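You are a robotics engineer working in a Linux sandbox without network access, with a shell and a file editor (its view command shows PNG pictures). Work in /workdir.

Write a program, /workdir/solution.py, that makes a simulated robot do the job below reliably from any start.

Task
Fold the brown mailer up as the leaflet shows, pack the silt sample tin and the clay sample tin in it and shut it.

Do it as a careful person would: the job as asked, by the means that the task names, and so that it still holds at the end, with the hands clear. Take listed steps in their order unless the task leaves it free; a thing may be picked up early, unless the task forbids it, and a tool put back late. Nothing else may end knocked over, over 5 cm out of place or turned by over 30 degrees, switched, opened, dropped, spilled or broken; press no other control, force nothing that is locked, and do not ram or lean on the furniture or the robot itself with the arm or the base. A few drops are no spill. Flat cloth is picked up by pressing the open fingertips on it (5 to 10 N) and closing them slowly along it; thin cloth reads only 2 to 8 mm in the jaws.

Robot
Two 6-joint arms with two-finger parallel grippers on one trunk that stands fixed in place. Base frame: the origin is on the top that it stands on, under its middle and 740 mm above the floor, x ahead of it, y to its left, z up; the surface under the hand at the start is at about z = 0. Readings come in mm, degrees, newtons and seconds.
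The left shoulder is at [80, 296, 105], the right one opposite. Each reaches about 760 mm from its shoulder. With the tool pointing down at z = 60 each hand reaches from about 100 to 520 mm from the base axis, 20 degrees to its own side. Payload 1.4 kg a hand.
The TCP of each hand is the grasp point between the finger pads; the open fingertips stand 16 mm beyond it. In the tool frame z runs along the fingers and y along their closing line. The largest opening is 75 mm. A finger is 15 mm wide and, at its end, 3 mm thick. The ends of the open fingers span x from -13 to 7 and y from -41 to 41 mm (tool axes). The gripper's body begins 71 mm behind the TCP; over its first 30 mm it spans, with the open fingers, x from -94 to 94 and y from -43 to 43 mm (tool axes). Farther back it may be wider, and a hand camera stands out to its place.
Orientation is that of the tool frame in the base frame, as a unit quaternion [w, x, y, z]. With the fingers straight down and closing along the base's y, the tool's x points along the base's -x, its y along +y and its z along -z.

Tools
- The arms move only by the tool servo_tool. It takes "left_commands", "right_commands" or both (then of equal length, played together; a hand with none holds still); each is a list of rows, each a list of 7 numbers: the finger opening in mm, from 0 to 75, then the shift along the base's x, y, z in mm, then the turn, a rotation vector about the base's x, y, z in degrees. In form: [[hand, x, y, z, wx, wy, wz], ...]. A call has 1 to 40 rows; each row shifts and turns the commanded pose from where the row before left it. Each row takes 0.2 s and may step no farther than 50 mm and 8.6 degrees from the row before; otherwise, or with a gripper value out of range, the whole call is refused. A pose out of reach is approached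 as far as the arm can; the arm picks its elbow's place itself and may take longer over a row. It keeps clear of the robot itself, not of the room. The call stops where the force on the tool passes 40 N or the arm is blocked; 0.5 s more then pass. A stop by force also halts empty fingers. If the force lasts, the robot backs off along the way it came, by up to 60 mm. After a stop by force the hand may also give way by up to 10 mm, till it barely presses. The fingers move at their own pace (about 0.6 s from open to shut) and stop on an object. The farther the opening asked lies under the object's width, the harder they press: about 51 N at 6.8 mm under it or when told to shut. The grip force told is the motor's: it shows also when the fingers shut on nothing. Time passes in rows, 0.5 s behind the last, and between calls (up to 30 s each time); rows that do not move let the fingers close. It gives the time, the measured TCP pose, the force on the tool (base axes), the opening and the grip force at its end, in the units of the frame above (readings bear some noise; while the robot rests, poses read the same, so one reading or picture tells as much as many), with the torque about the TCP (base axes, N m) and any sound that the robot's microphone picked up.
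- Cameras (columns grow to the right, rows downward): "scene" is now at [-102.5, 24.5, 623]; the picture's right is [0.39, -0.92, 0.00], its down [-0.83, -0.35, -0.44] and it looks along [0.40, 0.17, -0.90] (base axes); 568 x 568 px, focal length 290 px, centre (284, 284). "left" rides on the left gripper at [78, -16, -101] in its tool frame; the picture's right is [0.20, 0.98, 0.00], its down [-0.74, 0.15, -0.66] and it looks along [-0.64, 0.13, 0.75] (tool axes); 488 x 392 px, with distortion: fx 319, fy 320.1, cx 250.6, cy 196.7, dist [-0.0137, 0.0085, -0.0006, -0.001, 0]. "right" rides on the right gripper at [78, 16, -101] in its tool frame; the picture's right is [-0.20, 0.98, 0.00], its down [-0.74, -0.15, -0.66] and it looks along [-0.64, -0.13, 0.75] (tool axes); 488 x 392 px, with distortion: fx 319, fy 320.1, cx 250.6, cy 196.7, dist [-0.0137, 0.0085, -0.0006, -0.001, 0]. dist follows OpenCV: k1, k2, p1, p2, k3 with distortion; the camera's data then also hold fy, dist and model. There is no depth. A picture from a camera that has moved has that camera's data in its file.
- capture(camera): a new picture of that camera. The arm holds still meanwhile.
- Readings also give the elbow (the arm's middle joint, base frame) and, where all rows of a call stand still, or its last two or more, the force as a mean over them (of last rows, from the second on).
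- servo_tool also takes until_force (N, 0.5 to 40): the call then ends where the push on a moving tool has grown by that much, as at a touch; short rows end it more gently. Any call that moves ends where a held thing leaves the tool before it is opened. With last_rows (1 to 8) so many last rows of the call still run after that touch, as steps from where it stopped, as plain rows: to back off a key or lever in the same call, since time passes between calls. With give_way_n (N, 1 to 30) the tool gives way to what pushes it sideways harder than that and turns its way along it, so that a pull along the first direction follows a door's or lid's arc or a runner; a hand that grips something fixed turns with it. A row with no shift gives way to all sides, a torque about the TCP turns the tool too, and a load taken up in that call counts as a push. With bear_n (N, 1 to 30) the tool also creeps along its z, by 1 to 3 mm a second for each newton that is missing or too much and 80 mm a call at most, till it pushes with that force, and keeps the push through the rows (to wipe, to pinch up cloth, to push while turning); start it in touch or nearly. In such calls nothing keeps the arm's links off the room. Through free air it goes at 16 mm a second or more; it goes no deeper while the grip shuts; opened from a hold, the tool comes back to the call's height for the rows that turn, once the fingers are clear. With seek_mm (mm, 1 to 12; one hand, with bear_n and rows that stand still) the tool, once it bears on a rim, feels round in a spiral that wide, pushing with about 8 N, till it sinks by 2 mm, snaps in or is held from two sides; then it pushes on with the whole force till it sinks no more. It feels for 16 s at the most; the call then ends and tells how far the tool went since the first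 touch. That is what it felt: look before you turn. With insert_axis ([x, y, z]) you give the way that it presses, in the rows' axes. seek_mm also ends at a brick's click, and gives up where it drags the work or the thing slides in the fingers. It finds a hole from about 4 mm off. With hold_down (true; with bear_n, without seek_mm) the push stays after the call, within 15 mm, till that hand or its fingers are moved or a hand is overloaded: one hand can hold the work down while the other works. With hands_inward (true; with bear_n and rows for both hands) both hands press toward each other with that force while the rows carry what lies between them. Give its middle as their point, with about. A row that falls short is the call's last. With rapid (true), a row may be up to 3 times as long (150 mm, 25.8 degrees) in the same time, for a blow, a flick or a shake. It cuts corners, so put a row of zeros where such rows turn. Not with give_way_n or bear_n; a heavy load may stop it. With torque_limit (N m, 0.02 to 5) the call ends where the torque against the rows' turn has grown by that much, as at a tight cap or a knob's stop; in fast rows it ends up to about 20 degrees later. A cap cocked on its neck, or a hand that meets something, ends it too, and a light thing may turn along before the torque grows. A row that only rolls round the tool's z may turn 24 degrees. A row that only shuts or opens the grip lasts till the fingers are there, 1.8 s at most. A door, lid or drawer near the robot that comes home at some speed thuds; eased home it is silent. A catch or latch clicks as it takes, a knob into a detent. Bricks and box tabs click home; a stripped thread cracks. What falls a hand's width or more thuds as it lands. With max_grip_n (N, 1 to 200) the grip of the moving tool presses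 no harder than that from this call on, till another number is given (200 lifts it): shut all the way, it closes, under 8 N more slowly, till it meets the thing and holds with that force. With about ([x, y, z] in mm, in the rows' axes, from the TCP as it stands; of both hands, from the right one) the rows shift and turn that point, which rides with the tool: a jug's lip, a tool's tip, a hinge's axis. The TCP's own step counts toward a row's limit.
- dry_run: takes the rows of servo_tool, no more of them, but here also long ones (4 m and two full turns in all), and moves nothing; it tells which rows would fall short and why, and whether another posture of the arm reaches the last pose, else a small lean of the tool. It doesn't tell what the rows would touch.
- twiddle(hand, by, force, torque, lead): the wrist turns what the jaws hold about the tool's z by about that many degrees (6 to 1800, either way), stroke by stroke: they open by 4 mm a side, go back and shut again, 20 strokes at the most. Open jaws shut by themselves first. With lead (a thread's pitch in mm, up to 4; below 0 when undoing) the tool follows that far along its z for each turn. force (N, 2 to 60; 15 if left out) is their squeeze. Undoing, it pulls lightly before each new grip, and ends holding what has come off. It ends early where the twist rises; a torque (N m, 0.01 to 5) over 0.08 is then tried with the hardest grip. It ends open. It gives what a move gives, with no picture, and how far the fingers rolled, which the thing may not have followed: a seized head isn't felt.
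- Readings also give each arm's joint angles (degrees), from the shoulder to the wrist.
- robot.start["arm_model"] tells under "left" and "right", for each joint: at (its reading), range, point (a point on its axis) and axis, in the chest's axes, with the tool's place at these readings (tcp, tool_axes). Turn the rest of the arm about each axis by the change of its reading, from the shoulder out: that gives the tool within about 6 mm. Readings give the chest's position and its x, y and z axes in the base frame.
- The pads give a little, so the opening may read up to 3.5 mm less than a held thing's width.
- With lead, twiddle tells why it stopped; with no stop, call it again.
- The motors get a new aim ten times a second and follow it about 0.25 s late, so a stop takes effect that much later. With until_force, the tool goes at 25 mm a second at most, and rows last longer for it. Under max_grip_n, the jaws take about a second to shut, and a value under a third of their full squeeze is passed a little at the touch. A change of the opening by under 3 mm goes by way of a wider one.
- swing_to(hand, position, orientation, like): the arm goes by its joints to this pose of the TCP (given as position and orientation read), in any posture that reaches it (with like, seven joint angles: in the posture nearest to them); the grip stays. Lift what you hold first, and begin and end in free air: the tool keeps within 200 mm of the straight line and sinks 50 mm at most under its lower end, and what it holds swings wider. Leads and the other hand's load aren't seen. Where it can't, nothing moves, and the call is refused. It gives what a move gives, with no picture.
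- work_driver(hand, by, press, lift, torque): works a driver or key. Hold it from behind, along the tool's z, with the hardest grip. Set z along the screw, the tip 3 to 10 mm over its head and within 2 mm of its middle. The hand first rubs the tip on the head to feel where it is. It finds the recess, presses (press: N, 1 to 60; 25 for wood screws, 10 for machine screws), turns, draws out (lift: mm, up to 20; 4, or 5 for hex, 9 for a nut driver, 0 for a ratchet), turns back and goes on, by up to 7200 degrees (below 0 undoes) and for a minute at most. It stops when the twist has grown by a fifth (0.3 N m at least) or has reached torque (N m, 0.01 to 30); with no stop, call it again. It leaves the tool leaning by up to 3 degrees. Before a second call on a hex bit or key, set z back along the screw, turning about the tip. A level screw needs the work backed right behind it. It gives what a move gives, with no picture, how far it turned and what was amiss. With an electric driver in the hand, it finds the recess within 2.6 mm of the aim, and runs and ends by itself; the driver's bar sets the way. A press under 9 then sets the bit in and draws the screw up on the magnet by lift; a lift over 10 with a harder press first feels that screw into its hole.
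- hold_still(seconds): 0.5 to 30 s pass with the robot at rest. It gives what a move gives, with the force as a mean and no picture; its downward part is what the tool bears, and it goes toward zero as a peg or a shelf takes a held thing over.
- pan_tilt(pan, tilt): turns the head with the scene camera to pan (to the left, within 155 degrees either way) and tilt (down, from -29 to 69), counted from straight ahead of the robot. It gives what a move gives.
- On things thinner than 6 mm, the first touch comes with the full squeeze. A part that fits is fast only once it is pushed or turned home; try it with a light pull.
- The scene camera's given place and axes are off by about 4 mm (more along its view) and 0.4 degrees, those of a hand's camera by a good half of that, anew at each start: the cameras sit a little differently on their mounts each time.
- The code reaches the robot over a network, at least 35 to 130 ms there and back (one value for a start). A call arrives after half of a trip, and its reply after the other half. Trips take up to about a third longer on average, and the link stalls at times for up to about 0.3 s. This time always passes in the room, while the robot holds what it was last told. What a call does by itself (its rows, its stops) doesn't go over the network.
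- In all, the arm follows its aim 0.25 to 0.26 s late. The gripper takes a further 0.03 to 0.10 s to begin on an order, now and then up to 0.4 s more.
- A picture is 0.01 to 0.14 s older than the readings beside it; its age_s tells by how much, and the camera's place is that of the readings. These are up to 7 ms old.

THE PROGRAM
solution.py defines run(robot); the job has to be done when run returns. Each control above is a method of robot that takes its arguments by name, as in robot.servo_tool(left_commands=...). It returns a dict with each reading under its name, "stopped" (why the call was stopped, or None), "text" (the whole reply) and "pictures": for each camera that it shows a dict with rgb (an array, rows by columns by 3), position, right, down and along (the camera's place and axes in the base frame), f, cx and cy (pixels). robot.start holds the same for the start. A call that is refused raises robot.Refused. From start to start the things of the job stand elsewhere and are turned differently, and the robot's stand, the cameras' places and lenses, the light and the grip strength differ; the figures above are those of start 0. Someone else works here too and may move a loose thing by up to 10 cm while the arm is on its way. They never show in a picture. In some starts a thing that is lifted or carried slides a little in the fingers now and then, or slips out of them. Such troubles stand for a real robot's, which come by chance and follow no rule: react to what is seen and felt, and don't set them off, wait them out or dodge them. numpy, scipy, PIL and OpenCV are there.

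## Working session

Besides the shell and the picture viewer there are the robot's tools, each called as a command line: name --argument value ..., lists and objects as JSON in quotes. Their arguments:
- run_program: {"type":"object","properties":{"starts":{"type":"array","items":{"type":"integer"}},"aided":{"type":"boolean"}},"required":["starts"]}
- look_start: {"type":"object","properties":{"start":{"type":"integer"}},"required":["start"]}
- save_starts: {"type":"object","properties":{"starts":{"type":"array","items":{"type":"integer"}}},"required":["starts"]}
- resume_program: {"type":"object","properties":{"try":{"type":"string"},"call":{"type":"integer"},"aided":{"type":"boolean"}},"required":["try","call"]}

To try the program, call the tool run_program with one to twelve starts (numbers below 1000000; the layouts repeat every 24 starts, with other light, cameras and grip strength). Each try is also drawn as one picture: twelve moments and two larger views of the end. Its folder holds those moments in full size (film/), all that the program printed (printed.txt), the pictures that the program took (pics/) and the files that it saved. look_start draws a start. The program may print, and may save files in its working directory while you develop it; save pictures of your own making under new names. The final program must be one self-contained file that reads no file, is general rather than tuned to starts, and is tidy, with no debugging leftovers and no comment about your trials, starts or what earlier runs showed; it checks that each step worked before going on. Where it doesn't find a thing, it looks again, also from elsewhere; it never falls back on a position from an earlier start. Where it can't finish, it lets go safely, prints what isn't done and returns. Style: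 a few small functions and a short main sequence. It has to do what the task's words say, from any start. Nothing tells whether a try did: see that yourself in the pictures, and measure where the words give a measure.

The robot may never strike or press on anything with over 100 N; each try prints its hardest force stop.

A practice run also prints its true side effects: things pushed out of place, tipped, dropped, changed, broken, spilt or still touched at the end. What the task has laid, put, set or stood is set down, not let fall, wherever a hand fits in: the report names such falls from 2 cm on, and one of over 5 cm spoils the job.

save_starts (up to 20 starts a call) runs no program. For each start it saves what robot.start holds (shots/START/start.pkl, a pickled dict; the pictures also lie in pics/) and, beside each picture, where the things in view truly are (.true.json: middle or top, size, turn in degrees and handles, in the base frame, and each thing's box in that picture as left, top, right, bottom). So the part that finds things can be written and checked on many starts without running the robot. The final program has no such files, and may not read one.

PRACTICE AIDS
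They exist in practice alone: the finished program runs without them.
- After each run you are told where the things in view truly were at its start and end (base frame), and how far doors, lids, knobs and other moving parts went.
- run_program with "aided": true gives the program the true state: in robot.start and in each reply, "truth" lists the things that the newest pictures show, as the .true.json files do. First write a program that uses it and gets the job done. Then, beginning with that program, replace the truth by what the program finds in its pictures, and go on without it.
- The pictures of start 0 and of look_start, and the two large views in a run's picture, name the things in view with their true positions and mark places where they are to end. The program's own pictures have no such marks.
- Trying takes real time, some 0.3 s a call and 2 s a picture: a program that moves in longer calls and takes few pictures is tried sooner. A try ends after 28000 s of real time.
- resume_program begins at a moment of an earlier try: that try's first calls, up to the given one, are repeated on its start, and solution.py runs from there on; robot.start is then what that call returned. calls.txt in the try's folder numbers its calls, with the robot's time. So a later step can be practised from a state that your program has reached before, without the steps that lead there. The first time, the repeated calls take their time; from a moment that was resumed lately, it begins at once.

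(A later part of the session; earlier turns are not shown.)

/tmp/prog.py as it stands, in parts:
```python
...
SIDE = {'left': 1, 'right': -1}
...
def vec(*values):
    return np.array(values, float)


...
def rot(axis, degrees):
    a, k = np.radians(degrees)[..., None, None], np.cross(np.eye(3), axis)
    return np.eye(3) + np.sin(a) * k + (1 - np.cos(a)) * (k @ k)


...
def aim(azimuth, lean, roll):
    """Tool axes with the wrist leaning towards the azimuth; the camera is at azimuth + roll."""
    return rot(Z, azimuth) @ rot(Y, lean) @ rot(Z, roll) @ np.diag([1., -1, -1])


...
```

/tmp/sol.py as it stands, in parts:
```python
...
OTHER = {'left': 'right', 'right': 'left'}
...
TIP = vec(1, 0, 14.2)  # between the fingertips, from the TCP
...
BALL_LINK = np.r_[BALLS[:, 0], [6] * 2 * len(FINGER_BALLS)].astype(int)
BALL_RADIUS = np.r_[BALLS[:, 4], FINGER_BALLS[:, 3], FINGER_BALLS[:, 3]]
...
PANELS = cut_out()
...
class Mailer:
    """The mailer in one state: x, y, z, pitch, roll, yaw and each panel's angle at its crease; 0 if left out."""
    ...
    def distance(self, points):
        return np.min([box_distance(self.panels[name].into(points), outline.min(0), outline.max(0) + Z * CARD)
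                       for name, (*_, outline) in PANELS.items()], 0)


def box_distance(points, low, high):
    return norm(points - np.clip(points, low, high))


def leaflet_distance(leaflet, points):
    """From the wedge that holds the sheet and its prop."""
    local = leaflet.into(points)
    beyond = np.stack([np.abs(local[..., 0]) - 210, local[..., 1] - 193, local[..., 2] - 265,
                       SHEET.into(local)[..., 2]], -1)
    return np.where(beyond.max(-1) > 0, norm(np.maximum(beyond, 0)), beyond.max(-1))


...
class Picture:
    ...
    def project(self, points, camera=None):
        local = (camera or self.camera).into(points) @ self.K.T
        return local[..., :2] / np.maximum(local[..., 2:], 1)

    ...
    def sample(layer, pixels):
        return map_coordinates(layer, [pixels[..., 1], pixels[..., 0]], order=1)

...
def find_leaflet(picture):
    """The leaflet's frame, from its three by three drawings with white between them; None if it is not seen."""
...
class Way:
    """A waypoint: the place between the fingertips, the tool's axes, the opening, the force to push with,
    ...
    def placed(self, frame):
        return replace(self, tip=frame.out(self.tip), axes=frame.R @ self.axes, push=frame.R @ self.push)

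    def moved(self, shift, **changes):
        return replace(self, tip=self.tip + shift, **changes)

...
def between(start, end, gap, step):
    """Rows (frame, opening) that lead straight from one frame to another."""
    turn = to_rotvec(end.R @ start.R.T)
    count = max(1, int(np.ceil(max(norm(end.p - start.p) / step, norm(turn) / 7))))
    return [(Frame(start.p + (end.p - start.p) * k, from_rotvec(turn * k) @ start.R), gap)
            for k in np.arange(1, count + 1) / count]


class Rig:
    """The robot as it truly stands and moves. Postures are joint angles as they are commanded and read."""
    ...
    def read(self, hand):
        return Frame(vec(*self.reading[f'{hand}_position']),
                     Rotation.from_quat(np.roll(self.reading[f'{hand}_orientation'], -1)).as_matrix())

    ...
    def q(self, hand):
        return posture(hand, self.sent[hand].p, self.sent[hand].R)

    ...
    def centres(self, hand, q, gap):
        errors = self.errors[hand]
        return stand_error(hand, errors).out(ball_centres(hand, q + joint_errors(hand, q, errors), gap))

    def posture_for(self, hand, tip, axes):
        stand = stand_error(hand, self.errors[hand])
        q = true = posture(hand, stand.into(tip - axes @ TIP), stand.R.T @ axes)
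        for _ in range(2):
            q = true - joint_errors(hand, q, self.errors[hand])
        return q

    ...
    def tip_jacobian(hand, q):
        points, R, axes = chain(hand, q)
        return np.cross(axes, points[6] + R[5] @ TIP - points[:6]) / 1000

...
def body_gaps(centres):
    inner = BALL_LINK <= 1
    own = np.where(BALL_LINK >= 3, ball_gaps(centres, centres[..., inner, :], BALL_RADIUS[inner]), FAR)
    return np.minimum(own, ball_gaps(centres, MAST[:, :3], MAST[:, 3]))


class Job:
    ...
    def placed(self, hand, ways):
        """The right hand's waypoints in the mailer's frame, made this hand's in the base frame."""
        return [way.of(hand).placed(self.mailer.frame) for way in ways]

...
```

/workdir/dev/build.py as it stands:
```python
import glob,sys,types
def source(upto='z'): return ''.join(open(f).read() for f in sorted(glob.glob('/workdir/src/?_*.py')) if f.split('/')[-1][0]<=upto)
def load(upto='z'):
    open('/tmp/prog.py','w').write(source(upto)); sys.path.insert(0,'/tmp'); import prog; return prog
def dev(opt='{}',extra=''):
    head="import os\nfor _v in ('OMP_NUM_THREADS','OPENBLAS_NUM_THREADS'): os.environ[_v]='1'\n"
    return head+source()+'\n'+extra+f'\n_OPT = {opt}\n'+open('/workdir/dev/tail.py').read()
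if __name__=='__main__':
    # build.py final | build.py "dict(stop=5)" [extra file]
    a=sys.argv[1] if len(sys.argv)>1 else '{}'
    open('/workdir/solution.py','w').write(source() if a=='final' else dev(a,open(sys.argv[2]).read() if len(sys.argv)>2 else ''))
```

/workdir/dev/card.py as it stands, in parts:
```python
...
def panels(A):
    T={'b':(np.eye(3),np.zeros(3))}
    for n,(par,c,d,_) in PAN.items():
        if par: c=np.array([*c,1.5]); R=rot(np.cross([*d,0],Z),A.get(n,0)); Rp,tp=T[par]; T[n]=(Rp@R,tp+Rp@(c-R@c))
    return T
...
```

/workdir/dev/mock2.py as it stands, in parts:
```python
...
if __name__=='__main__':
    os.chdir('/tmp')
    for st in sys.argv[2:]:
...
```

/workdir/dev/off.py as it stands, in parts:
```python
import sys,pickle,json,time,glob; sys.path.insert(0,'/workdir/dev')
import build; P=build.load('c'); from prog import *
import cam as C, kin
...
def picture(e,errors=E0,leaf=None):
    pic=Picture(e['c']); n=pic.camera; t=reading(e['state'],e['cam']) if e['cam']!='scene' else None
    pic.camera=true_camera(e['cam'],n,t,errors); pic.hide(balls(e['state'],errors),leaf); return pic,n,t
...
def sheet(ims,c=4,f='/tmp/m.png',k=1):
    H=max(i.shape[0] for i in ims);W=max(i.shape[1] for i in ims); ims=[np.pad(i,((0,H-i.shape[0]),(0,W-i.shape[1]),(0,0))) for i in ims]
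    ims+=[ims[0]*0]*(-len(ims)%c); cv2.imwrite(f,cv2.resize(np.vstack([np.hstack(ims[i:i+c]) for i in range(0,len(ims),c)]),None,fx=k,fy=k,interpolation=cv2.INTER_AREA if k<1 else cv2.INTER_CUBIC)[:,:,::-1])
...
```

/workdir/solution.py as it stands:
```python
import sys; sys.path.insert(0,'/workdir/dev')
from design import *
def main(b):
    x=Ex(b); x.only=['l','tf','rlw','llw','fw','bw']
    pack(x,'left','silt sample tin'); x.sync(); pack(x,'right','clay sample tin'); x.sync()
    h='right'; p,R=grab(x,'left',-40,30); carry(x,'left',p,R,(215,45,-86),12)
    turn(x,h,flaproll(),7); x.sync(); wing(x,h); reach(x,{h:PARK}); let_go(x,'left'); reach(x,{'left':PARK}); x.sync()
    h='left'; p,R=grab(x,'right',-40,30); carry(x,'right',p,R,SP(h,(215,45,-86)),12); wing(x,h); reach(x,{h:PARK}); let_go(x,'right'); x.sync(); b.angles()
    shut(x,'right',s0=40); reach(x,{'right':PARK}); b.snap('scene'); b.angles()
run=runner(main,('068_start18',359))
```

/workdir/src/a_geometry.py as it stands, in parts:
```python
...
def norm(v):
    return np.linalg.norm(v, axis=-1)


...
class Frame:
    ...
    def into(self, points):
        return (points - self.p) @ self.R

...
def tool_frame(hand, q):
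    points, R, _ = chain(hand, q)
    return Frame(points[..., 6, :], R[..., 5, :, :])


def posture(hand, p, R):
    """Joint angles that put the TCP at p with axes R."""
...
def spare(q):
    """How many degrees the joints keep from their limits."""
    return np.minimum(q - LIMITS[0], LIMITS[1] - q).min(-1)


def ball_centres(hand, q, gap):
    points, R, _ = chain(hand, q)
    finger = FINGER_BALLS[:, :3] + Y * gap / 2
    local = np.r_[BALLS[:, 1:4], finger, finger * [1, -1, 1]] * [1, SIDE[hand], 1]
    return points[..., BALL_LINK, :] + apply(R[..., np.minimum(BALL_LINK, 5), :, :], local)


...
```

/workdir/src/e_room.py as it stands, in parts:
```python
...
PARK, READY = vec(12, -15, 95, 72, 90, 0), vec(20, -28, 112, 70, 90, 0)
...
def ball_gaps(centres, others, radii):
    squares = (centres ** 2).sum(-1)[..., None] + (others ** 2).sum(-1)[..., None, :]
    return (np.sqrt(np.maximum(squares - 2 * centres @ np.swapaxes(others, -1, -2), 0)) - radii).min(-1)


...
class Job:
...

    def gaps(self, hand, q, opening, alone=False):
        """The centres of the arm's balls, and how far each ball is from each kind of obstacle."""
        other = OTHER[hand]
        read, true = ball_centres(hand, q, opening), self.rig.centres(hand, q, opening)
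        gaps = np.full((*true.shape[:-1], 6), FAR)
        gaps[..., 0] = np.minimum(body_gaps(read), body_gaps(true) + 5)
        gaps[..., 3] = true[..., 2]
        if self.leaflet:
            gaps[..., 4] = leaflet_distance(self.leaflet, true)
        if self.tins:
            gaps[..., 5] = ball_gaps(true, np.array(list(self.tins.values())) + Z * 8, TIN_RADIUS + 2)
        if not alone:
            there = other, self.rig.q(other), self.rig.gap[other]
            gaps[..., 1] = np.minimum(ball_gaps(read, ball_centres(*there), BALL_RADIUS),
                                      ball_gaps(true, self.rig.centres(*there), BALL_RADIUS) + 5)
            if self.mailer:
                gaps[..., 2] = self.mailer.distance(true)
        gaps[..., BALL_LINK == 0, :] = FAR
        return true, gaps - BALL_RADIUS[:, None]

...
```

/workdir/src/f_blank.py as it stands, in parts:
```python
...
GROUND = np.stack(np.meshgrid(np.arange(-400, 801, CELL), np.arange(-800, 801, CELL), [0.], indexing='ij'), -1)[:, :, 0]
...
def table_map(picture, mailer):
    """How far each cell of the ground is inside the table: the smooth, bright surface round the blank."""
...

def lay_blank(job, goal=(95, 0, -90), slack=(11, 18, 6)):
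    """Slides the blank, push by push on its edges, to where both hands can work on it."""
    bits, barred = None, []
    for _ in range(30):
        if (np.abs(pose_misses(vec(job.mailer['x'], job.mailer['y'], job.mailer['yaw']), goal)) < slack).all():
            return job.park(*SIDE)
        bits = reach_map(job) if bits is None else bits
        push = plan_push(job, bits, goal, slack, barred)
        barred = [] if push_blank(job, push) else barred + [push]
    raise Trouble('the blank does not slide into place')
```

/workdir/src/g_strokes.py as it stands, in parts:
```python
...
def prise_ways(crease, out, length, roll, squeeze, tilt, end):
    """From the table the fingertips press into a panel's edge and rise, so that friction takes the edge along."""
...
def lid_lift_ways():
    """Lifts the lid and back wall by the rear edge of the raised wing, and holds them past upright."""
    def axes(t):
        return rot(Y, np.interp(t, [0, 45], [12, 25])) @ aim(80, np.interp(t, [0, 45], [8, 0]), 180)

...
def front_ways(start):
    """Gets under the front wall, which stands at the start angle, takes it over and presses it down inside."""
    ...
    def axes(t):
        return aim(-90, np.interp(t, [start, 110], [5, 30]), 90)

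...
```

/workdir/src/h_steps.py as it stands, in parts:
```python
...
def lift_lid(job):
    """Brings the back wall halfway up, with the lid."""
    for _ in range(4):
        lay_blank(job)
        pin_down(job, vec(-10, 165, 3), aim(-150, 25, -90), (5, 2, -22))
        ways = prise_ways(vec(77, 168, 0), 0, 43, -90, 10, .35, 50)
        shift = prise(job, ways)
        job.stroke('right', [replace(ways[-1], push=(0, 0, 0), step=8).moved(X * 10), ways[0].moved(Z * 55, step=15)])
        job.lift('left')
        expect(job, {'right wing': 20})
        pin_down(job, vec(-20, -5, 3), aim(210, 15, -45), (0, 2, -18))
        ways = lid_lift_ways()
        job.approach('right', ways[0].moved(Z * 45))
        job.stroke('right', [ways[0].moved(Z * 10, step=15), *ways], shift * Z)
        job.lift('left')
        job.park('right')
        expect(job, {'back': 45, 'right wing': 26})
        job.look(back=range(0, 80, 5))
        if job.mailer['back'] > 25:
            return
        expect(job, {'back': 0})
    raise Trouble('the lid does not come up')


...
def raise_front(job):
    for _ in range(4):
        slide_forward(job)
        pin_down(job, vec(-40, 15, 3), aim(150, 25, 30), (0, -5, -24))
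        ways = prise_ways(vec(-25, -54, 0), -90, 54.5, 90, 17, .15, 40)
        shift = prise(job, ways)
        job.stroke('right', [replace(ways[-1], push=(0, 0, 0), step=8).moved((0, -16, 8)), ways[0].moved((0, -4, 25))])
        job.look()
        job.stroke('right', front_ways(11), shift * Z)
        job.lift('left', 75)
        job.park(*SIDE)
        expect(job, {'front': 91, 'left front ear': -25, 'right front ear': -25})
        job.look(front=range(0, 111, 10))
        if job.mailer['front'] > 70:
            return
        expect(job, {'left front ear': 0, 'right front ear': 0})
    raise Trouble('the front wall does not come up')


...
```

```bash
cd /workdir; python3 - <<'E'
f='/workdir/src/e_room.py'; s=open(f).read()
s=s.replace('''    def gaps(self, hand, q, opening, alone=False):
        """The centres of the arm's balls, and how far each ball is from each kind of obstacle."""
        other = OTHER[hand]
''','''    def gaps(self, hand, q, opening, alone=False):
        """The centres of the arm's balls, and how far each ball is from each kind of obstacle.

        Alone, the other arm counts as parked and the mailer as flat."""
        other = OTHER[hand], PARK if alone else self.rig.q(OTHER[hand]), self.rig.gap[OTHER[hand]]
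''')
s=s.replace('''        if not alone:
            there = other, self.rig.q(other), self.rig.gap[other]
            gaps[..., 1] = np.minimum(ball_gaps(read, ball_centres(*there), BALL_RADIUS),
                                      ball_gaps(true, self.rig.centres(*there), BALL_RADIUS) + 5)
            if self.mailer:
                gaps[..., 2] = self.mailer.distance(true)
''','''        if self.mailer and not alone:
            gaps[..., 2] = self.mailer.distance(true)
''').replace('''        gaps[..., 3] = true''','''        gaps[..., 1] = np.minimum(ball_gaps(read, ball_centres(*other), BALL_RADIUS),
                                  ball_gaps(true, self.rig.centres(*other), BALL_RADIUS) + 5)
        gaps[..., 3] = true''')
open(f,'w').write(s)
E
cd dev; (python3 mock2.py "dict(stop=4)" 0 1 2 3 4 5 6 7 8 9 10 11 > /tmp/o1 &  python3 mock2.py "dict(stop=4)" 12 13 14 15 16 17 18 19 20 21 22 23 > /tmp/o2; wait); cat /tmp/o1 /tmp/o2 | paste - - | cut -c1-230; grep MOCK /tmp/trace[0-9]*.txt | cut -c1-150 | head -40; grep -h "@" ../runs/042_start18/printed.txt | head -2
```

```text
# 0 ALL OK 112.40000000000002 	   pics 20 cpu 13 pushes 3
# 1 ALL OK 190.39999999999992 	   pics 28 cpu 20 pushes 7
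# 2 ALL OK 110.80000000000001 	   pics 20 cpu 14 pushes 3
# 3 ALL OK 199.59999999999988 	   pics 28 cpu 19 pushes 7
# 4 ALL OK 204.99999999999991 	   pics 28 cpu 19 pushes 7
# 5 FAILED 3 Trouble('no way is found to slide the blank into place') ['lay_blank:1286', 'plan_push:1247'] 	   pics 14 cpu 14 pushes 0
# 6 ALL OK 101.00000000000001 	   pics 18 cpu 13 pushes 2
# 7 ALL OK 103.60000000000001 	   pics 18 cpu 13 pushes 2
# 8 ALL OK 176.5999999999999 	   pics 26 cpu 18 pushes 6
# 9 ALL OK 189.39999999999992 	   pics 28 cpu 19 pushes 7
# 10 ALL OK 97.80000000000001 	   pics 18 cpu 13 pushes 2
# 11 ALL OK 112.8 	   pics 20 cpu 13 pushes 3
# 12 ALL OK 93.39999999999999 	   pics 18 cpu 13 pushes 2
# 13 ALL OK 195.7999999999999 	   pics 28 cpu 19 pushes 7
# 14 ALL OK 100.60000000000004 	   pics 18 cpu 14 pushes 2
# 15 ALL OK 97.60000000000004 	   pics 18 cpu 13 pushes 2
# 16 ALL OK 113.40000000000003 	   pics 20 cpu 14 pushes 3
# 17 ALL OK 108.80000000000004 	   pics 20 cpu 14 pushes 3
# 18 ALL OK 113.20000000000003 	   pics 18 cpu 15 pushes 2
# 19 ALL OK 213.19999999999996 	   pics 26 cpu 17 pushes 6
# 20 ALL OK 105.20000000000005 	   pics 18 cpu 12 pushes 2
# 21 FAILED 3 Trouble('no way is found to slide the blank into place') ['lay_blank:1286', 'plan_push:1247'] 	   pics 14 cpu 14 pushes 0
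# 22 FAILED 3 Trouble('no way is found to slide the blank into place') ['lay_blank:1286', 'plan_push:1247'] 	   pics 14 cpu 14 pushes 0
# 23 ALL OK 112.00000000000001 	   pics 18 cpu 13 pushes 2
/tmp/trace15.txt:2   MOCK right servo_tool<swing<park<survey {'leaf': 5}
/tmp/trace15.txt:17   MOCK right servo_tool<swing<learn {'joint': 3}
/tmp/trace19.txt:63   MOCK right servo_tool<push_blank<lay_blank {'self': 2}
/tmp/trace19.txt:65   MOCK right servo_tool<lift<push_blank<lay_blank {'self': -1}
88 land 3.3 l [-20.7  -4.8   2.5] F [  1.5   2.7 -12.5]  bw=-0 l=0 rlw=20 tf=14 @105,9,2 -81 t0
89 pin l [-21.6  -5.2   2.4] F [ -0.1   1.8 -15.6]  bw=0 l=0 rlw=20 tf=14 @105,9,2 -81 t0
```

```bash
cd /workdir/dev; cat > scan.py <<'E'
import build,itertools; P=build.load(); from prog import *
np.set_printoptions(precision=0,suppress=True,linewidth=200)
def job_at(leafx=395):
    j=object.__new__(Job); r=j.rig=object.__new__(Rig); r.errors={h:np.zeros(21) for h in SIDE}; r.gap={h:0 for h in SIDE}; r.sent={h:tool_frame(h,PARK) for h in SIDE}
    j.tins={}; j.mailer=None; j.leaflet=Frame(vec(leafx,0,0),rot(Z,-90)) if leafx else None; j.random=np.random.default_rng(0); return j
def dense(ways,n=2):
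    o=[ways[0]]
    for a,b in zip(ways,ways[1:]): o+=[Way(f.p,f.R,b.gap) for f,_ in between(Frame(a.tip,a.axes),Frame(b.tip,b.axes),0,40)]
    return o
def marg(j,pose,hand,ways,other=None):
    """self, other, table, leaf, joint"""
    j.mailer=Mailer(dict(zip(('x','y','yaw'),pose))); o=OTHER[hand]; j.rig.sent[o]=tool_frame(o,PARK)
    if other is not None: w=other.placed(j.mailer.frame); j.rig.sent[o]=tool_frame(o,j.rig.posture_for(o,w.tip,w.axes))
    W=[w.placed(j.mailer.frame) for w in ways]; q=j.rig.posture_for(hand,np.array([w.tip for w in W]),np.array([w.axes for w in W])); j.mailer=None
    g=j.gaps(hand,q,max(w.gap for w in ways))[1]; g[:,IS_FINGER,3]=99; g=g.min((0,1)); return np.r_[g[[0,1,3,4]],spare(q).min()]
def box(c,d): return [np.add(c,np.multiply(d,k)) for k in itertools.product((-1,1),repeat=3)]
def worst(j,poses,*a): return np.min([marg(j,p,*a) for p in poses],0)
def pinw(tip,axes): return [Way(vec(*tip),axes),Way(vec(*tip)+Z*45,axes)]
if __name__=='__main__':
    j=job_at()
    pr=prise_ways(vec(77,168,0),0,43,-90,10,.35,50); pr+=[pr[0].moved(Z*45)]; ll=lid_lift_ways(); ll+=[ll[0].moved(Z*45)]
    for c in ((95,0,-90),(105,0,-90),(105,10,-84),(110,0,-90),(110,10,-84)):
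        B=box(c,(10,15,5)); p1=pinw((-10,165,3),aim(-150,25,-90)); p2=pinw((-20,-5,3),aim(210,15,-45))
        print(c,'pin1',worst(j,B,'left',p1),'prise',worst(j,B,'right',pr,p1[0]),'pin2',worst(j,B,'left',p2),'lift',worst(j,B,'right',ll,p2[0]))
E
python3 scan.py
```

```text
(95, 0, -90) pin1 [ 91. 165.  52.  98.  24.] prise [109.  21.  67.  46.  14.] pin2 [-21. 163.  66. 258.  39.] lift [ 78.  26.  46. -17.  20.]
(105, 0, -90) pin1 [100. 163.  52.  89.  22.] prise [114.  22.  67.  37.  13.] pin2 [-11. 163.  66. 249.  39.] lift [ 82.  26.  46. -27.  21.]
(105, 10, -84) pin1 [ 99. 183.  52.  99.  26.] prise [134.  19.  67.  26.  10.] pin2 [ -9. 168.  66. 251.  38.] lift [ 98.  26.  46. -35.  16.]
(110, 0, -90) pin1 [105. 162.  52.  85.  21.] prise [117.  23.  67.  33.  13.] pin2 [ -7. 163.  66. 245.  39.] lift [ 84.  26.  46. -31.  20.]
(110, 10, -84) pin1 [104. 182.  52.  95.  26.] prise [135.  20.  67.  22.  10.] pin2 [ -4. 168.  66. 247.  38.] lift [100.  26.  46. -39.  15.]
```

```bash
cd /workdir/dev; cat > s1.py <<'E'
from scan import *
j=job_at(); ll=lid_lift_ways(); B=box((92,0,-90),(10,15,6)); res=[]
M=Mailer({'back':106}); LQ=[]
for p in B:
    f=Mailer(dict(zip(('x','y','yaw'),p))).frame; W=[w.placed(f) for w in ll]; LQ.append((f,ball_centres('right',posture('right',np.array([w.tip-w.axes@TIP for w in W]),np.array([w.axes for w in W])),0)))
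for u,v,az,lean,roll in itertools.product((-70,-50,-30),(0,15),(150,180,210,240),(10,20),range(-120,121,15)):
    w=Way(vec(u,v,3),aim(az,lean,roll)); m=np.full(4,99.)
    for f,R in LQ:
        a=w.placed(f); q=posture('left',a.tip-a.axes@TIP,a.axes); c=ball_centres('left',q,0)
        m=np.minimum(m,[(body_gaps(c)-BALL_RADIUS)[BALL_LINK>0].min(),(ball_gaps(R,c,BALL_RADIUS)-BALL_RADIUS).min(),(np.min([box_distance(M.panels[n].into(f.into(c)),PANELS[n][3].min(0),PANELS[n][3].max(0)+Z*3) for n in('back','lid','flap','left wing','left back ear')],0)-BALL_RADIUS).min(),spare(q)])
        if m.min()<5: break
    res.append((m.min(),(u,v,az,lean,roll),m))
for r in sorted(res,key=lambda r:-r[0])[:14]: print(r[1:])
E
python3 s1.py; (python3 mock2.py {} 0 1 2 3 4 6 7 8 9 10 11 > /tmp/o1 &  python3 mock2.py {} 12 13 14 15 16 17 18 19 20 23 > /tmp/o2; wait); cat /tmp/o1 /tmp/o2 | paste - - | cut -c1-200; grep MOCK /tmp/trace[0-9]*.txt | sed 's/servo_tool<//; s/.tmp.trace//; s/.txt:[0-9]* *MOCK//' | sort -k3 | cut -c1-100 | paste - - | head -60
```

```text
((-70, 0, 210, 20, -120), array([ 6., 99., -1., 26.]))
((-50, 0, 180, 10, -105), array([-0., 98., -2., 10.]))
((-70, 0, 180, 10, -105), array([19., 99., -2., 10.]))
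((-70, 15, 210, 10, -120), array([-1., 99., -2., 25.]))
((-70, 0, 180, 20, -75), array([ 2., 99., -3., 27.]))
((-50, 0, 180, 20, -105), array([14., 99., -3., 10.]))
((-70, 0, 180, 20, -105), array([34., 99., -3.,  9.]))
((-70, 15, 210, 20, -75), array([-3., 98., -3., 33.]))
((-70, 0, 180, 10, -90), array([-0., 99., -3., 25.]))
((-70, 0, 180, 20, -90), array([15., 99., -5., 25.]))
((-50, 0, 180, 20, -90), array([-4., 99., -5., 25.]))
((-30, 0, 180, 20, -105), array([-6., 99., -3., 10.]))
((-70, 15, 210, 20, -90), array([-6., 99., -1., 31.]))
((-30, 0, 180, 20, -120), array([13., 99., -6., -6.]))
# 0 ALL OK 851.7999999999998 	   pics 84 cpu 21 pushes 3
# 1 ALL OK 931.0 	   pics 92 cpu 26 pushes 7
# 2 ALL OK 855.6 	   pics 84 cpu 22 pushes 3
# 3 ALL OK 939.4000000000001 	   pics 92 cpu 29 pushes 7
# 4 ALL OK 941.4000000000001 	   pics 92 cpu 25 pushes 7
# 6 ALL OK 842.4 	   pics 82 cpu 21 pushes 2
# 7 ALL OK 844.6000000000003 	   pics 82 cpu 22 pushes 2
# 8 ALL OK 918.8 	   pics 90 cpu 23 pushes 6
# 9 ALL OK 923.8000000000001 	   pics 92 cpu 26 pushes 7
# 10 ALL OK 850.8 	   pics 82 cpu 22 pushes 2
# 11 ALL OK 858.8000000000003 	   pics 84 cpu 21 pushes 3
# 12 ALL OK 832.6000000000003 	   pics 82 cpu 19 pushes 2
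# 13 ALL OK 936.8 	   pics 92 cpu 26 pushes 7
# 14 ALL OK 850.4 	   pics 82 cpu 21 pushes 2
# 15 ALL OK 842.2000000000002 	   pics 82 cpu 21 pushes 2
# 16 ALL OK 855.6000000000003 	   pics 84 cpu 23 pushes 3
# 17 ALL OK 857.8000000000001 	   pics 84 cpu 22 pushes 3
# 18 ALL OK 847.6000000000004 	   pics 82 cpu 20 pushes 2
# 19 ALL OK 946.9999999999997 	   pics 90 cpu 24 pushes 6
# 20 ALL OK 849.8 	   pics 82 cpu 21 pushes 2
# 23 ALL OK 849.4000000000002 	   pics 82 cpu 20 pushes 2
8 left lift<lift_lid {'self': -1}	2 left lift<lift_lid {'self': -2}
0 left lift<lift_lid {'self': -3}	1 left lift<lift_lid {'self': -3}
12 left lift<lift_lid {'self': -3}	4 left lift<lift_lid {'self': -3}
15 left lift<lift_lid {'self': -4}	19 left lift<lift_lid {'self': -4}
13 left lift<lift_lid {'self': -5}	18 left lift<lift_lid {'self': -5}
3 left lift<lift_lid {'self': -5}	6 left lift<lift_lid {'self': -5}
7 left lift<lift_lid {'self': -5}	9 left lift<lift_lid {'self': -5}
10 left lift<lift_lid {'self': -6}	11 left lift<lift_lid {'self': -6}
16 left lift<lift_lid {'self': -7}	14 left lift<lift_lid {'self': -8}
17 left lift<lift_lid {'self': -9}	20 left lift<lift_lid {'self': 0}
19 right lift<push_blank<lay_blank {'self': -1}	17 left pin_down<lift_lid {'self': -10}
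20 left pin_down<lift_lid {'self': -1}	2 left pin_down<lift_lid {'self': -2}
8 left pin_down<lift_lid {'self': -2}	12 left pin_down<lift_lid {'self': -3}
0 left pin_down<lift_lid {'self': -4}	1 left pin_down<lift_lid {'self': -4}
4 left pin_down<lift_lid {'self': -4}	15 left pin_down<lift_lid {'self': -5}
19 left pin_down<lift_lid {'self': -5}	6 left pin_down<lift_lid {'self': -5}
13 left pin_down<lift_lid {'self': -6}	18 left pin_down<lift_lid {'self': -6}
3 left pin_down<lift_lid {'self': -6}	7 left pin_down<lift_lid {'self': -6}
9 left pin_down<lift_lid {'self': -6}	10 left pin_down<lift_lid {'self': -7}
11 left pin_down<lift_lid {'self': -7}	14 left pin_down<lift_lid {'self': -8}
16 left pin_down<lift_lid {'self': -8}	19 right push_blank<lay_blank {'self': 2}
15 right stroke<lift_lid {'leaf': 9}	12 right stroke<lift_lid {'other': 4}
9 right stroke<lift_lid {'other': 4}	1 right stroke<lift_lid {'other': 5}
10 right stroke<lift_lid {'other': 5}	15 right stroke<lift_lid {'other': 5}
19 right stroke<lift_lid {'other': 5}	2 right stroke<lift_lid {'other': 5}
3 right stroke<lift_lid {'other': 5}	4 right stroke<lift_lid {'other': 5}
6 right stroke<lift_lid {'other': 5}	8 right stroke<lift_lid {'other': 5}
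0 right stroke<lift_lid {'other': 6}	13 right stroke<lift_lid {'other': 6}
14 right stroke<lift_lid {'other': 6}	18 right stroke<lift_lid {'other': 6}
12 right stroke<prise<lift_lid {'other': 1}	15 right stroke<prise<lift_lid {'other': 1}
19 right stroke<prise<lift_lid {'other': 1}	9 right stroke<prise<lift_lid {'other': 1}
0 right stroke<prise<lift_lid {'other': 2}	1 right stroke<prise<lift_lid {'other': 2}
10 right stroke<prise<lift_lid {'other': 2}	13 right stroke<prise<lift_lid {'other': 2}
14 right stroke<prise<lift_lid {'other': 2}	18 right stroke<prise<lift_lid {'other': 2}
2 right stroke<prise<lift_lid {'other': 2}	3 right stroke<prise<lift_lid {'other': 2}
4 right stroke<prise<lift_lid {'other': 2}	6 right stroke<prise<lift_lid {'other': 2}
8 right stroke<prise<lift_lid {'other': 2}	11 right stroke<prise<lift_lid {'other': 3}
16 right stroke<prise<lift_lid {'other': 3}	17 right stroke<prise<lift_lid {'other': 3}
20 right stroke<prise<lift_lid {'other': 3}	7 right stroke<prise<lift_lid {'other': 4}
0 right stroke<raise_front {'other': -17}	1 right stroke<raise_front {'other': -17}
10 right stroke<raise_front {'other': -17}	11 right stroke<raise_front {'other': -17}
12 right stroke<raise_front {'other': -17}	13 right stroke<raise_front {'other': -17}
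14 right stroke<raise_front {'other': -17}	15 right stroke<raise_front {'other': -17}
16 right stroke<raise_front {'other': -17}	17 right stroke<raise_front {'other': -17}
18 right stroke<raise_front {'other': -17}	19 right stroke<raise_front {'other': -17}
2 right stroke<raise_front {'other': -17}	20 right stroke<raise_front {'other': -17}
3 right stroke<raise_front {'other': -17}	4 right stroke<raise_front {'other': -17}
6 right stroke<raise_front {'other': -17}	7 right stroke<raise_front {'other': -17}
8 right stroke<raise_front {'other': -17}	9 right stroke<raise_front {'other': -17}
0 right stroke<raise_front {'other': -19}	1 right stroke<raise_front {'other': -19}
10 right stroke<raise_front {'other': -19}	11 right stroke<raise_front {'other': -19}
12 right stroke<raise_front {'other': -19}	13 right stroke<raise_front {'other': -19}
14 right stroke<raise_front {'other': -19}	15 right stroke<raise_front {'other': -19}
16 right stroke<raise_front {'other': -19}	17 right stroke<raise_front {'other': -19}
18 right stroke<raise_front {'other': -19}	19 right stroke<raise_front {'other': -19}
2 right stroke<raise_front {'other': -19}	20 right stroke<raise_front {'other': -19}
3 right stroke<raise_front {'other': -19}	4 right stroke<raise_front {'other': -19}
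6 right stroke<raise_front {'other': -19}	7 right stroke<raise_front {'other': -19}
8 right stroke<raise_front {'other': -19}	9 right stroke<raise_front {'other': -19}
0 right stroke<raise_front {'other': -23}	1 right stroke<raise_front {'other': -23}Traceback (most recent call last):
  File "/workdir/dev/mock2.py", line 55, in <module>
    os.rename('trace.txt',f'trace{st}.txt')
    ~~~~~~~~~^^^^^^^^^^^^^^^^^^^^^^^^^^^^^^
FileNotFoundError: [Errno 2] No such file or directory: 'trace.txt' -> 'trace23.txt'
```

```bash
cd /workdir/dev; sed -i "s#os.chdir('/tmp')#os.makedirs(f'/tmp/w{os.getpid()}',exist_ok=True); os.chdir(f'/tmp/w{os.getpid()}')#; s#f'trace{st}.txt'#f'/tmp/trace{st}.txt'#" mock2.py; python3 mock2.py {} 18;  grep "MOCK\|==" /tmp/trace18.txt | grep -v done; cat > s2.py <<'E'
from scan import *
import coll
j=job_at(); pose=(193,30,-90); f=Mailer(dict(x=193,y=30,yaw=-90)).frame
p=Way(vec(-40,15,3),aim(150,25,30)); a=p.placed(f); ql=posture('left',a.tip-a.axes@TIP,a.axes); print(ql)
for w in prise_ways(vec(-25,-54,0),-90,54.5,90,17,.15,40)[::3]+front_ways(11):
    b=w.placed(f); qr=posture('right',b.tip-b.axes@TIP,b.axes); L=ball_centres('left',ql,0); R=ball_centres('right',qr,0); d=norm(L[:,None]-R)-BALL_RADIUS-BALL_RADIUS[:,None]; i=np.unravel_index(d.argmin(),d.shape)
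    print(w.tip,round(d.min()),i[0],i[1],round(coll.gaps({'left':ql,'right':qr})['both']),qr)
E
python3 s2.py
```

```text
# 18 ALL OK 852.2000000000003 
   pics 82 cpu 20 pushes 2
0 == 0 finding the blank
4 == 1 learning the arms
21 == 2 moving the tins aside
35 == 3 laying the blank ready
45 == 4 learning the arms there
61 == 5 lifting the lid
66   MOCK right servo_tool<stroke<prise<lift_lid {'other': 2}
67   MOCK right servo_tool<stroke<lift_lid {'other': 6}
70   MOCK left servo_tool<pin_down<lift_lid {'self': -6}
77   MOCK left servo_tool<lift<lift_lid {'self': -5}
79 == 6 raising the front wall
89   MOCK right servo_tool<stroke<raise_front {'other': -17}
90   MOCK right servo_tool<stroke<raise_front {'other': -23}
92   MOCK right servo_tool<stroke<raise_front {'other': -19}
96 == 7 raising the back wall
111 == 8 folding the right ears
131 == 9 folding the left ears
147 == 10 locking the right side
165 == 11 locking the left side
183 == 12 packing the tins
199 == 13 folding the flap and right wing
213 == 14 folding the left wing
223 == 15 shutting the lid
[ 47.6   4.9 125.2  41.9  66.2 -40.7]
[ -25. -118.    0.] 41 3 14 36 [88.3 31.9 89.2 58.9 91.  -1.7]
[ -25.  -109.4   12.7] 40 3 14 36 [86.1 31.3 87.1 61.7 88.9 -3.9]
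[ -25.  -103.7   26.7] 33 10 12 24 [84.2 30.9 84.5 65.  86.5 -5.8]
[ -25.  -120.5    1. ] 43 3 14 37 [90.5 31.9 89.1 59.  95.   0.5]
[ -25. -111.    1.] 41 3 14 36 [89.1 31.8 89.2 58.9 95.  -0.9]
[ -25.  -103.6   18.3] 41 3 14 35 [90.2 30.9 87.  62.1 99.9  0.2]
[-25.  -90.6  30.7] 41 3 14 36 [ 90.6  30.5  85.5  64.1 104.8   0.6]
[-25.  -72.4  36.2] 41 3 14 35 [ 90.1  30.4  85.5  64.2 109.9   0.1]
[-25.  -54.4  39.7] 41 3 14 35 [ 90.2  30.6  86.1  63.3 116.2   0.2]
[-25.  -38.2  36.3] 34 24 36 35 [ 89.4  31.   87.7  60.9 120.   -0.7]
[-25.  -27.3  28.8] 22 21 26 35 [ 87.8  31.3  89.   58.4 120.   -2.5]
[-25.  -38.8  42.9] 18 21 26 17 [ 83.2  30.   83.5  64.7 104.9  -7. ]
[-25.  -31.8  39.7] 10 21 26 13 [ 82.3  30.3  83.8  63.8 104.9  -8. ]
[-25.  -25.5  35.2] 2 21 26 9 [ 81.4  30.6  84.4  62.7 104.8  -8.9]
[-25.  -22.7  32.6] -1 21 26 8 [ 81.   30.8  84.7  62.1 104.8  -9.3]
[-25.  -20.1  29.8] -5 21 26 8 [ 80.6  31.   85.   61.5 104.8  -9.7]
[-25.  -17.7  26.7] -9 21 26 7 [ 80.3  31.2  85.4  60.8 104.8 -10. ]
[-25.  -16.9  25.4] -10 21 26 7 [ 80.2  31.3  85.6  60.5 104.8 -10.2]
[-25.  -19.6  35.2] -2 21 26 6 [ 80.5  30.8  84.1  62.6 104.8  -9.8]
[-25.  -33.2  44.9] 14 21 26 12 [ 82.5  30.   83.   65.  104.9  -7.8]
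[-25.  -49.3  49.4] 30 21 26 24 [ 84.7  29.6  82.6  66.4 104.9  -5.5]
[-25.  -57.7  76.5] 36 9 12 31 [ 85.9  29.   77.4  72.5 105.   -4.2]
```

```bash
cd /workdir/dev; cat > s1.py <<'E'
from scan import *
def cq(h,w,push=True):
    q=posture(h,w.tip-w.axes@TIP,w.axes)
    return q+np.degrees(Rig.tip_jacobian(h,q)@w.push/STIFFNESS) if push else q
def scanpin(name,B,ways,M,push,opts,cur):
    LQ=[]; res=[]; leaf=Frame(vec(395,0,0),rot(Z,-90))
    for p in B:
        f=Mailer(dict(zip(('x','y','yaw'),p))).frame; LQ.append((f,ball_centres('right',np.array([cq('right',w.placed(f),k) for w in ways for k in(0,1)]),0)))
    for o in [cur]+list(opts):
        u,v,az,lean,roll=o; w=Way(vec(u,v,3),aim(az,lean,roll),0,push); m=np.full(5,99.)
        for f,R in LQ:
            a=w.placed(f); q=np.array([cq('left',a,0),cq('left',a),cq('left',a.moved(Z*45),0)]); c=ball_centres('left',q,0)
            m=np.minimum(m,[(body_gaps(c)-BALL_RADIUS)[:,BALL_LINK>0].min(),min((ball_gaps(R,c[k],BALL_RADIUS)-BALL_RADIUS).min() for k in(0,1)),(np.min([box_distance(M.panels[n].into(f.into(c[0])),PANELS[n][3].min(0),PANELS[n][3].max(0)+Z*3) for n in('back','lid','flap','left wing','left back ear','front','left front ear')if M[n] or M['back']>5 and 'front' not in n]+[c[0,:,0]*0+99],0)-BALL_RADIUS).min()+4,spare(q).min()*1.5,(leaflet_distance(leaf,c)-BALL_RADIUS).min()-8])
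            if m.min()<0 and o!=cur: break
        res.append((m.min(),o,m))
    print(name,res[0][1:])
    for r in sorted(res,key=lambda r:-r[0])[:8]: print('  ',r[1:])
B=box((93,0,-90),(10,15,6))
scanpin('wing',B,prise_ways(vec(77,168,0),0,43,-90,10,.35,50)[::2],Mailer({}),(5,2,-22),itertools.product((-10,-30),(165,),(-180,-165,-150,-135,-120),(20,25,32),range(-120,121,30)),(-10,165,-150,25,-90))
scanpin('lift',B,lid_lift_ways()[::2],Mailer({'back':103}),(0,2,-18),itertools.product((-70,-50,-30),(-15,0),(180,195,210,225),(10,20),range(-120,1,15)),(-20,-5,210,15,-45))
scanpin('front',box((193,5,-90),(10,25,7)),prise_ways(vec(-25,-54,0),-90,54.5,90,17,.15,40)[-1:]+front_ways(11)[5:-3:2],Mailer({'back':50,'front':140}),(0,-5,-24),itertools.product((-40,-50),(15,28),(105,120,135,150,165),(25,32,40),range(-120,121,30)),(-40,15,150,25,30))
E
python3 s1.py
```

```text
wing ((-10, 165, -150, 25, -90), array([75., -1., 49., 35., 90.]))
   ((-30, 165, -120, 32, 60), array([63., 35., 49., 40., 99.]))
   ((-30, 165, -150, 32, 90), array([87., 34., 49., 36., 67.]))
   ((-30, 165, -135, 32, 60), array([65., 32., 49., 40., 84.]))
   ((-30, 165, -120, 32, 30), array([51., 30., 49., 48., 99.]))
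   ((-30, 165, -165, 32, 90), array([99., 28., 49., 44., 49.]))
   ((-30, 165, -180, 32, 120), array([99., 41., 49., 48., 28.]))
   ((-10, 165, -120, 32, 60), array([62., 28., 49., 41., 99.]))
   ((-30, 165, -150, 32, -90), array([73., 27., 49., 31., 89.]))
lift ((-20, -5, 210, 15, -45), array([-27.,  34.,   5.,  58.,  99.]))
   ((-70, -15, 180, 20, -105), array([11., 99.,  3., 11., 99.]))
   ((-70, -15, 210, 20, -120), array([ 4., 99., -0., 39., 99.]))
   ((-30, 0, 210, 20, -30), array([-0., 53., -1., 67., 99.]))
   ((-70, -15, 225, 20, -30), array([-1., 85.,  5., 58., 99.]))
   ((-50, -15, 180, 10, -105), array([-2., 99.,  2., 21., 99.]))
   ((-70, -15, 195, 20, -15), array([-1., 97., -2., 52., 99.]))
   ((-50, 0, 195, 20, -120), array([11., 99., -2., 20., 99.]))
   ((-70, 0, 195, 20, -120), array([29., 99., -2., 20., 99.]))
front ((-40, 15, 150, 25, 30), array([ 63., -23.,  23.,  47.,  99.]))
   ((-40, 28, 135, 25, 60), array([85.,  4.,  4., 33., 69.]))
   ((-50, 28, 135, 25, 60), array([78.,  7.,  4., 33., 67.]))
   ((-50, 28, 120, 25, 60), array([99.,  2.,  1., 22., 66.]))
   ((-40, 15, 150, 32, 60), array([99., -0.,  1., 54., 96.]))
   ((-50, 28, 165, 40, 30), array([99., -0., 13., 69., 99.]))
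   ((-50, 28, 150, 40, 30), array([90., -0.,  3., 46., 79.]))
   ((-40, 28, 150, 40, 30), array([72., -1.,  4., 48., 82.]))
   ((-50, 15, 135, 25, 60), array([99., -1., 14., 39., 99.]))
```

```bash
cd /workdir; sed -i 's/vec(-10, 165, 3), aim(-150, 25, -90)/vec(-28, 165, 3), aim(-150, 28, -90)/; s/vec(-20, -5, 3), aim(210, 15, -45)/vec(-25, -2, 3), aim(210, 19, -32)/; s/vec(-40, 15, 3), aim(150, 25, 30)/vec(-41, 28, 3), aim(135, 25, 60)/' src/h_steps.py; sed -i 's/goal=(95, 0, -90), slack=(11, 18, 6)/goal=(98, 12, -88), slack=(9, 16, 6)/' src/f_blank.py; cd dev;  (python3 mock2.py {} 0 1 2 3 11 > /tmp/o1 &  python3 mock2.py {} 13 15 17 19 20 > /tmp/o2; wait); cat /tmp/o1 /tmp/o2 | paste - - | cut -c1-200; for s in 0 1 2 3 11 13 15 17 19 20; do grep MOCK /tmp/trace$s.txt | sed "s/servo_tool<//; s/.*MOCK/$s/"; done | sort -k3 | cut -c1-100 | paste - - | head -40; cat > s3.py <<'E'
from off import *
ims=[]
for st in range(24):
    s=pickle.load(open(f'/workdir/shots/{st}/start.pkl','rb'))
    class Rb: start=s
    rig=Rig(Rb); pic=rig.picture('scene',data=s['pictures']['scene'])[0]; T={t['name']:t for t in json.load(open(f'/workdir/shots/{st}/pics/000_scene.true.json'))['things']}
    leaf=find_leaflet(pic); pic=rig.picture('scene',leaf,data=s['pictures']['scene'])[0]
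    t=T['brown mailer']; m=Mailer(dict(x=t['centre'][0],y=t['centre'][1],yaw=t['yaw'])); tb=table_map(pic,m); px=pic.project(GROUND)
    im=np.dstack([pic.sample(pic.rgb[...,k],px) for k in range(3)]); im=np.clip(im*200,0,255).astype(np.uint8); im[tb<=0,0]=200; ims.append(im[::-1,::-1])
sheet(ims,6,k=1.6)
E
sed -i "s/build.load('c')/build.load()/" off.py; python3 s3.py
```

```text
# 0 ALL OK 853.4000000000001 	   pics 84 cpu 22 pushes 3
# 1 ALL OK 926.2000000000003 	   pics 92 cpu 29 pushes 7
# 2 ALL OK 853.6 	   pics 84 cpu 21 pushes 3
# 3 FAILED 3 Trouble('no free way is found for the right arm') ['lay_blank:1287', '_g:1784', 'push_blank:1261', 'park:875', 'route:860'] 	   pics 18 cpu 16 pushes 2
# 11 ALL OK 858.0 	   pics 84 cpu 21 pushes 3
# 13 ALL OK 920.8 	   pics 92 cpu 28 pushes 7
# 15 ALL OK 828.8000000000003 	   pics 82 cpu 20 pushes 2
# 17 ALL OK 854.1999999999999 	   pics 84 cpu 20 pushes 3
# 19 ALL OK 939.0 	   pics 90 cpu 25 pushes 6
# 20 ALL OK 843.6000000000001 	   pics 82 cpu 19 pushes 2
3 right lift<push_blank<lay_blank {'self': -2}	3 right push_blank<lay_blank {'self': -3}
15 right stroke<lift_lid {'leaf': 9}	2 right stroke<lift_lid {'leaf': 9}
15 right swing<learn {'joint': 3}	11 right swing<park<pack_tin<pack_tins {'joint': 3}
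17 right swing<park<pack_tin<pack_tins {'joint': 3}	2 right swing<park<pack_tin<pack_tins {'joint': 3}
13 right swing<park<push_blank<lay_blank {'self': -1}	15 right swing<park<survey {'leaf': 5}
15 left swing<reach<approach<lock_side {'joint': 2}	20 left swing<reach<approach<lock_side {'joint': 2}
11 right swing<reach<approach<lock_side {'joint': 3}	17 right swing<reach<approach<lock_side {'joint': 3}
2 right swing<reach<approach<lock_side {'joint': 3}	19 right swing<reach<approach<prise<raise_front {'joint': 3}
11 right swing<reach<approach<take_hold<lock_sid {'joint': 3}	17 right swing<reach<approach<take_hold<lock_sid {'joint': 3}
2 right swing<reach<approach<take_hold<lock_sid {'joint': 3}	1 right swing<reach<push_blank<lay_blank {'self': 0}
```

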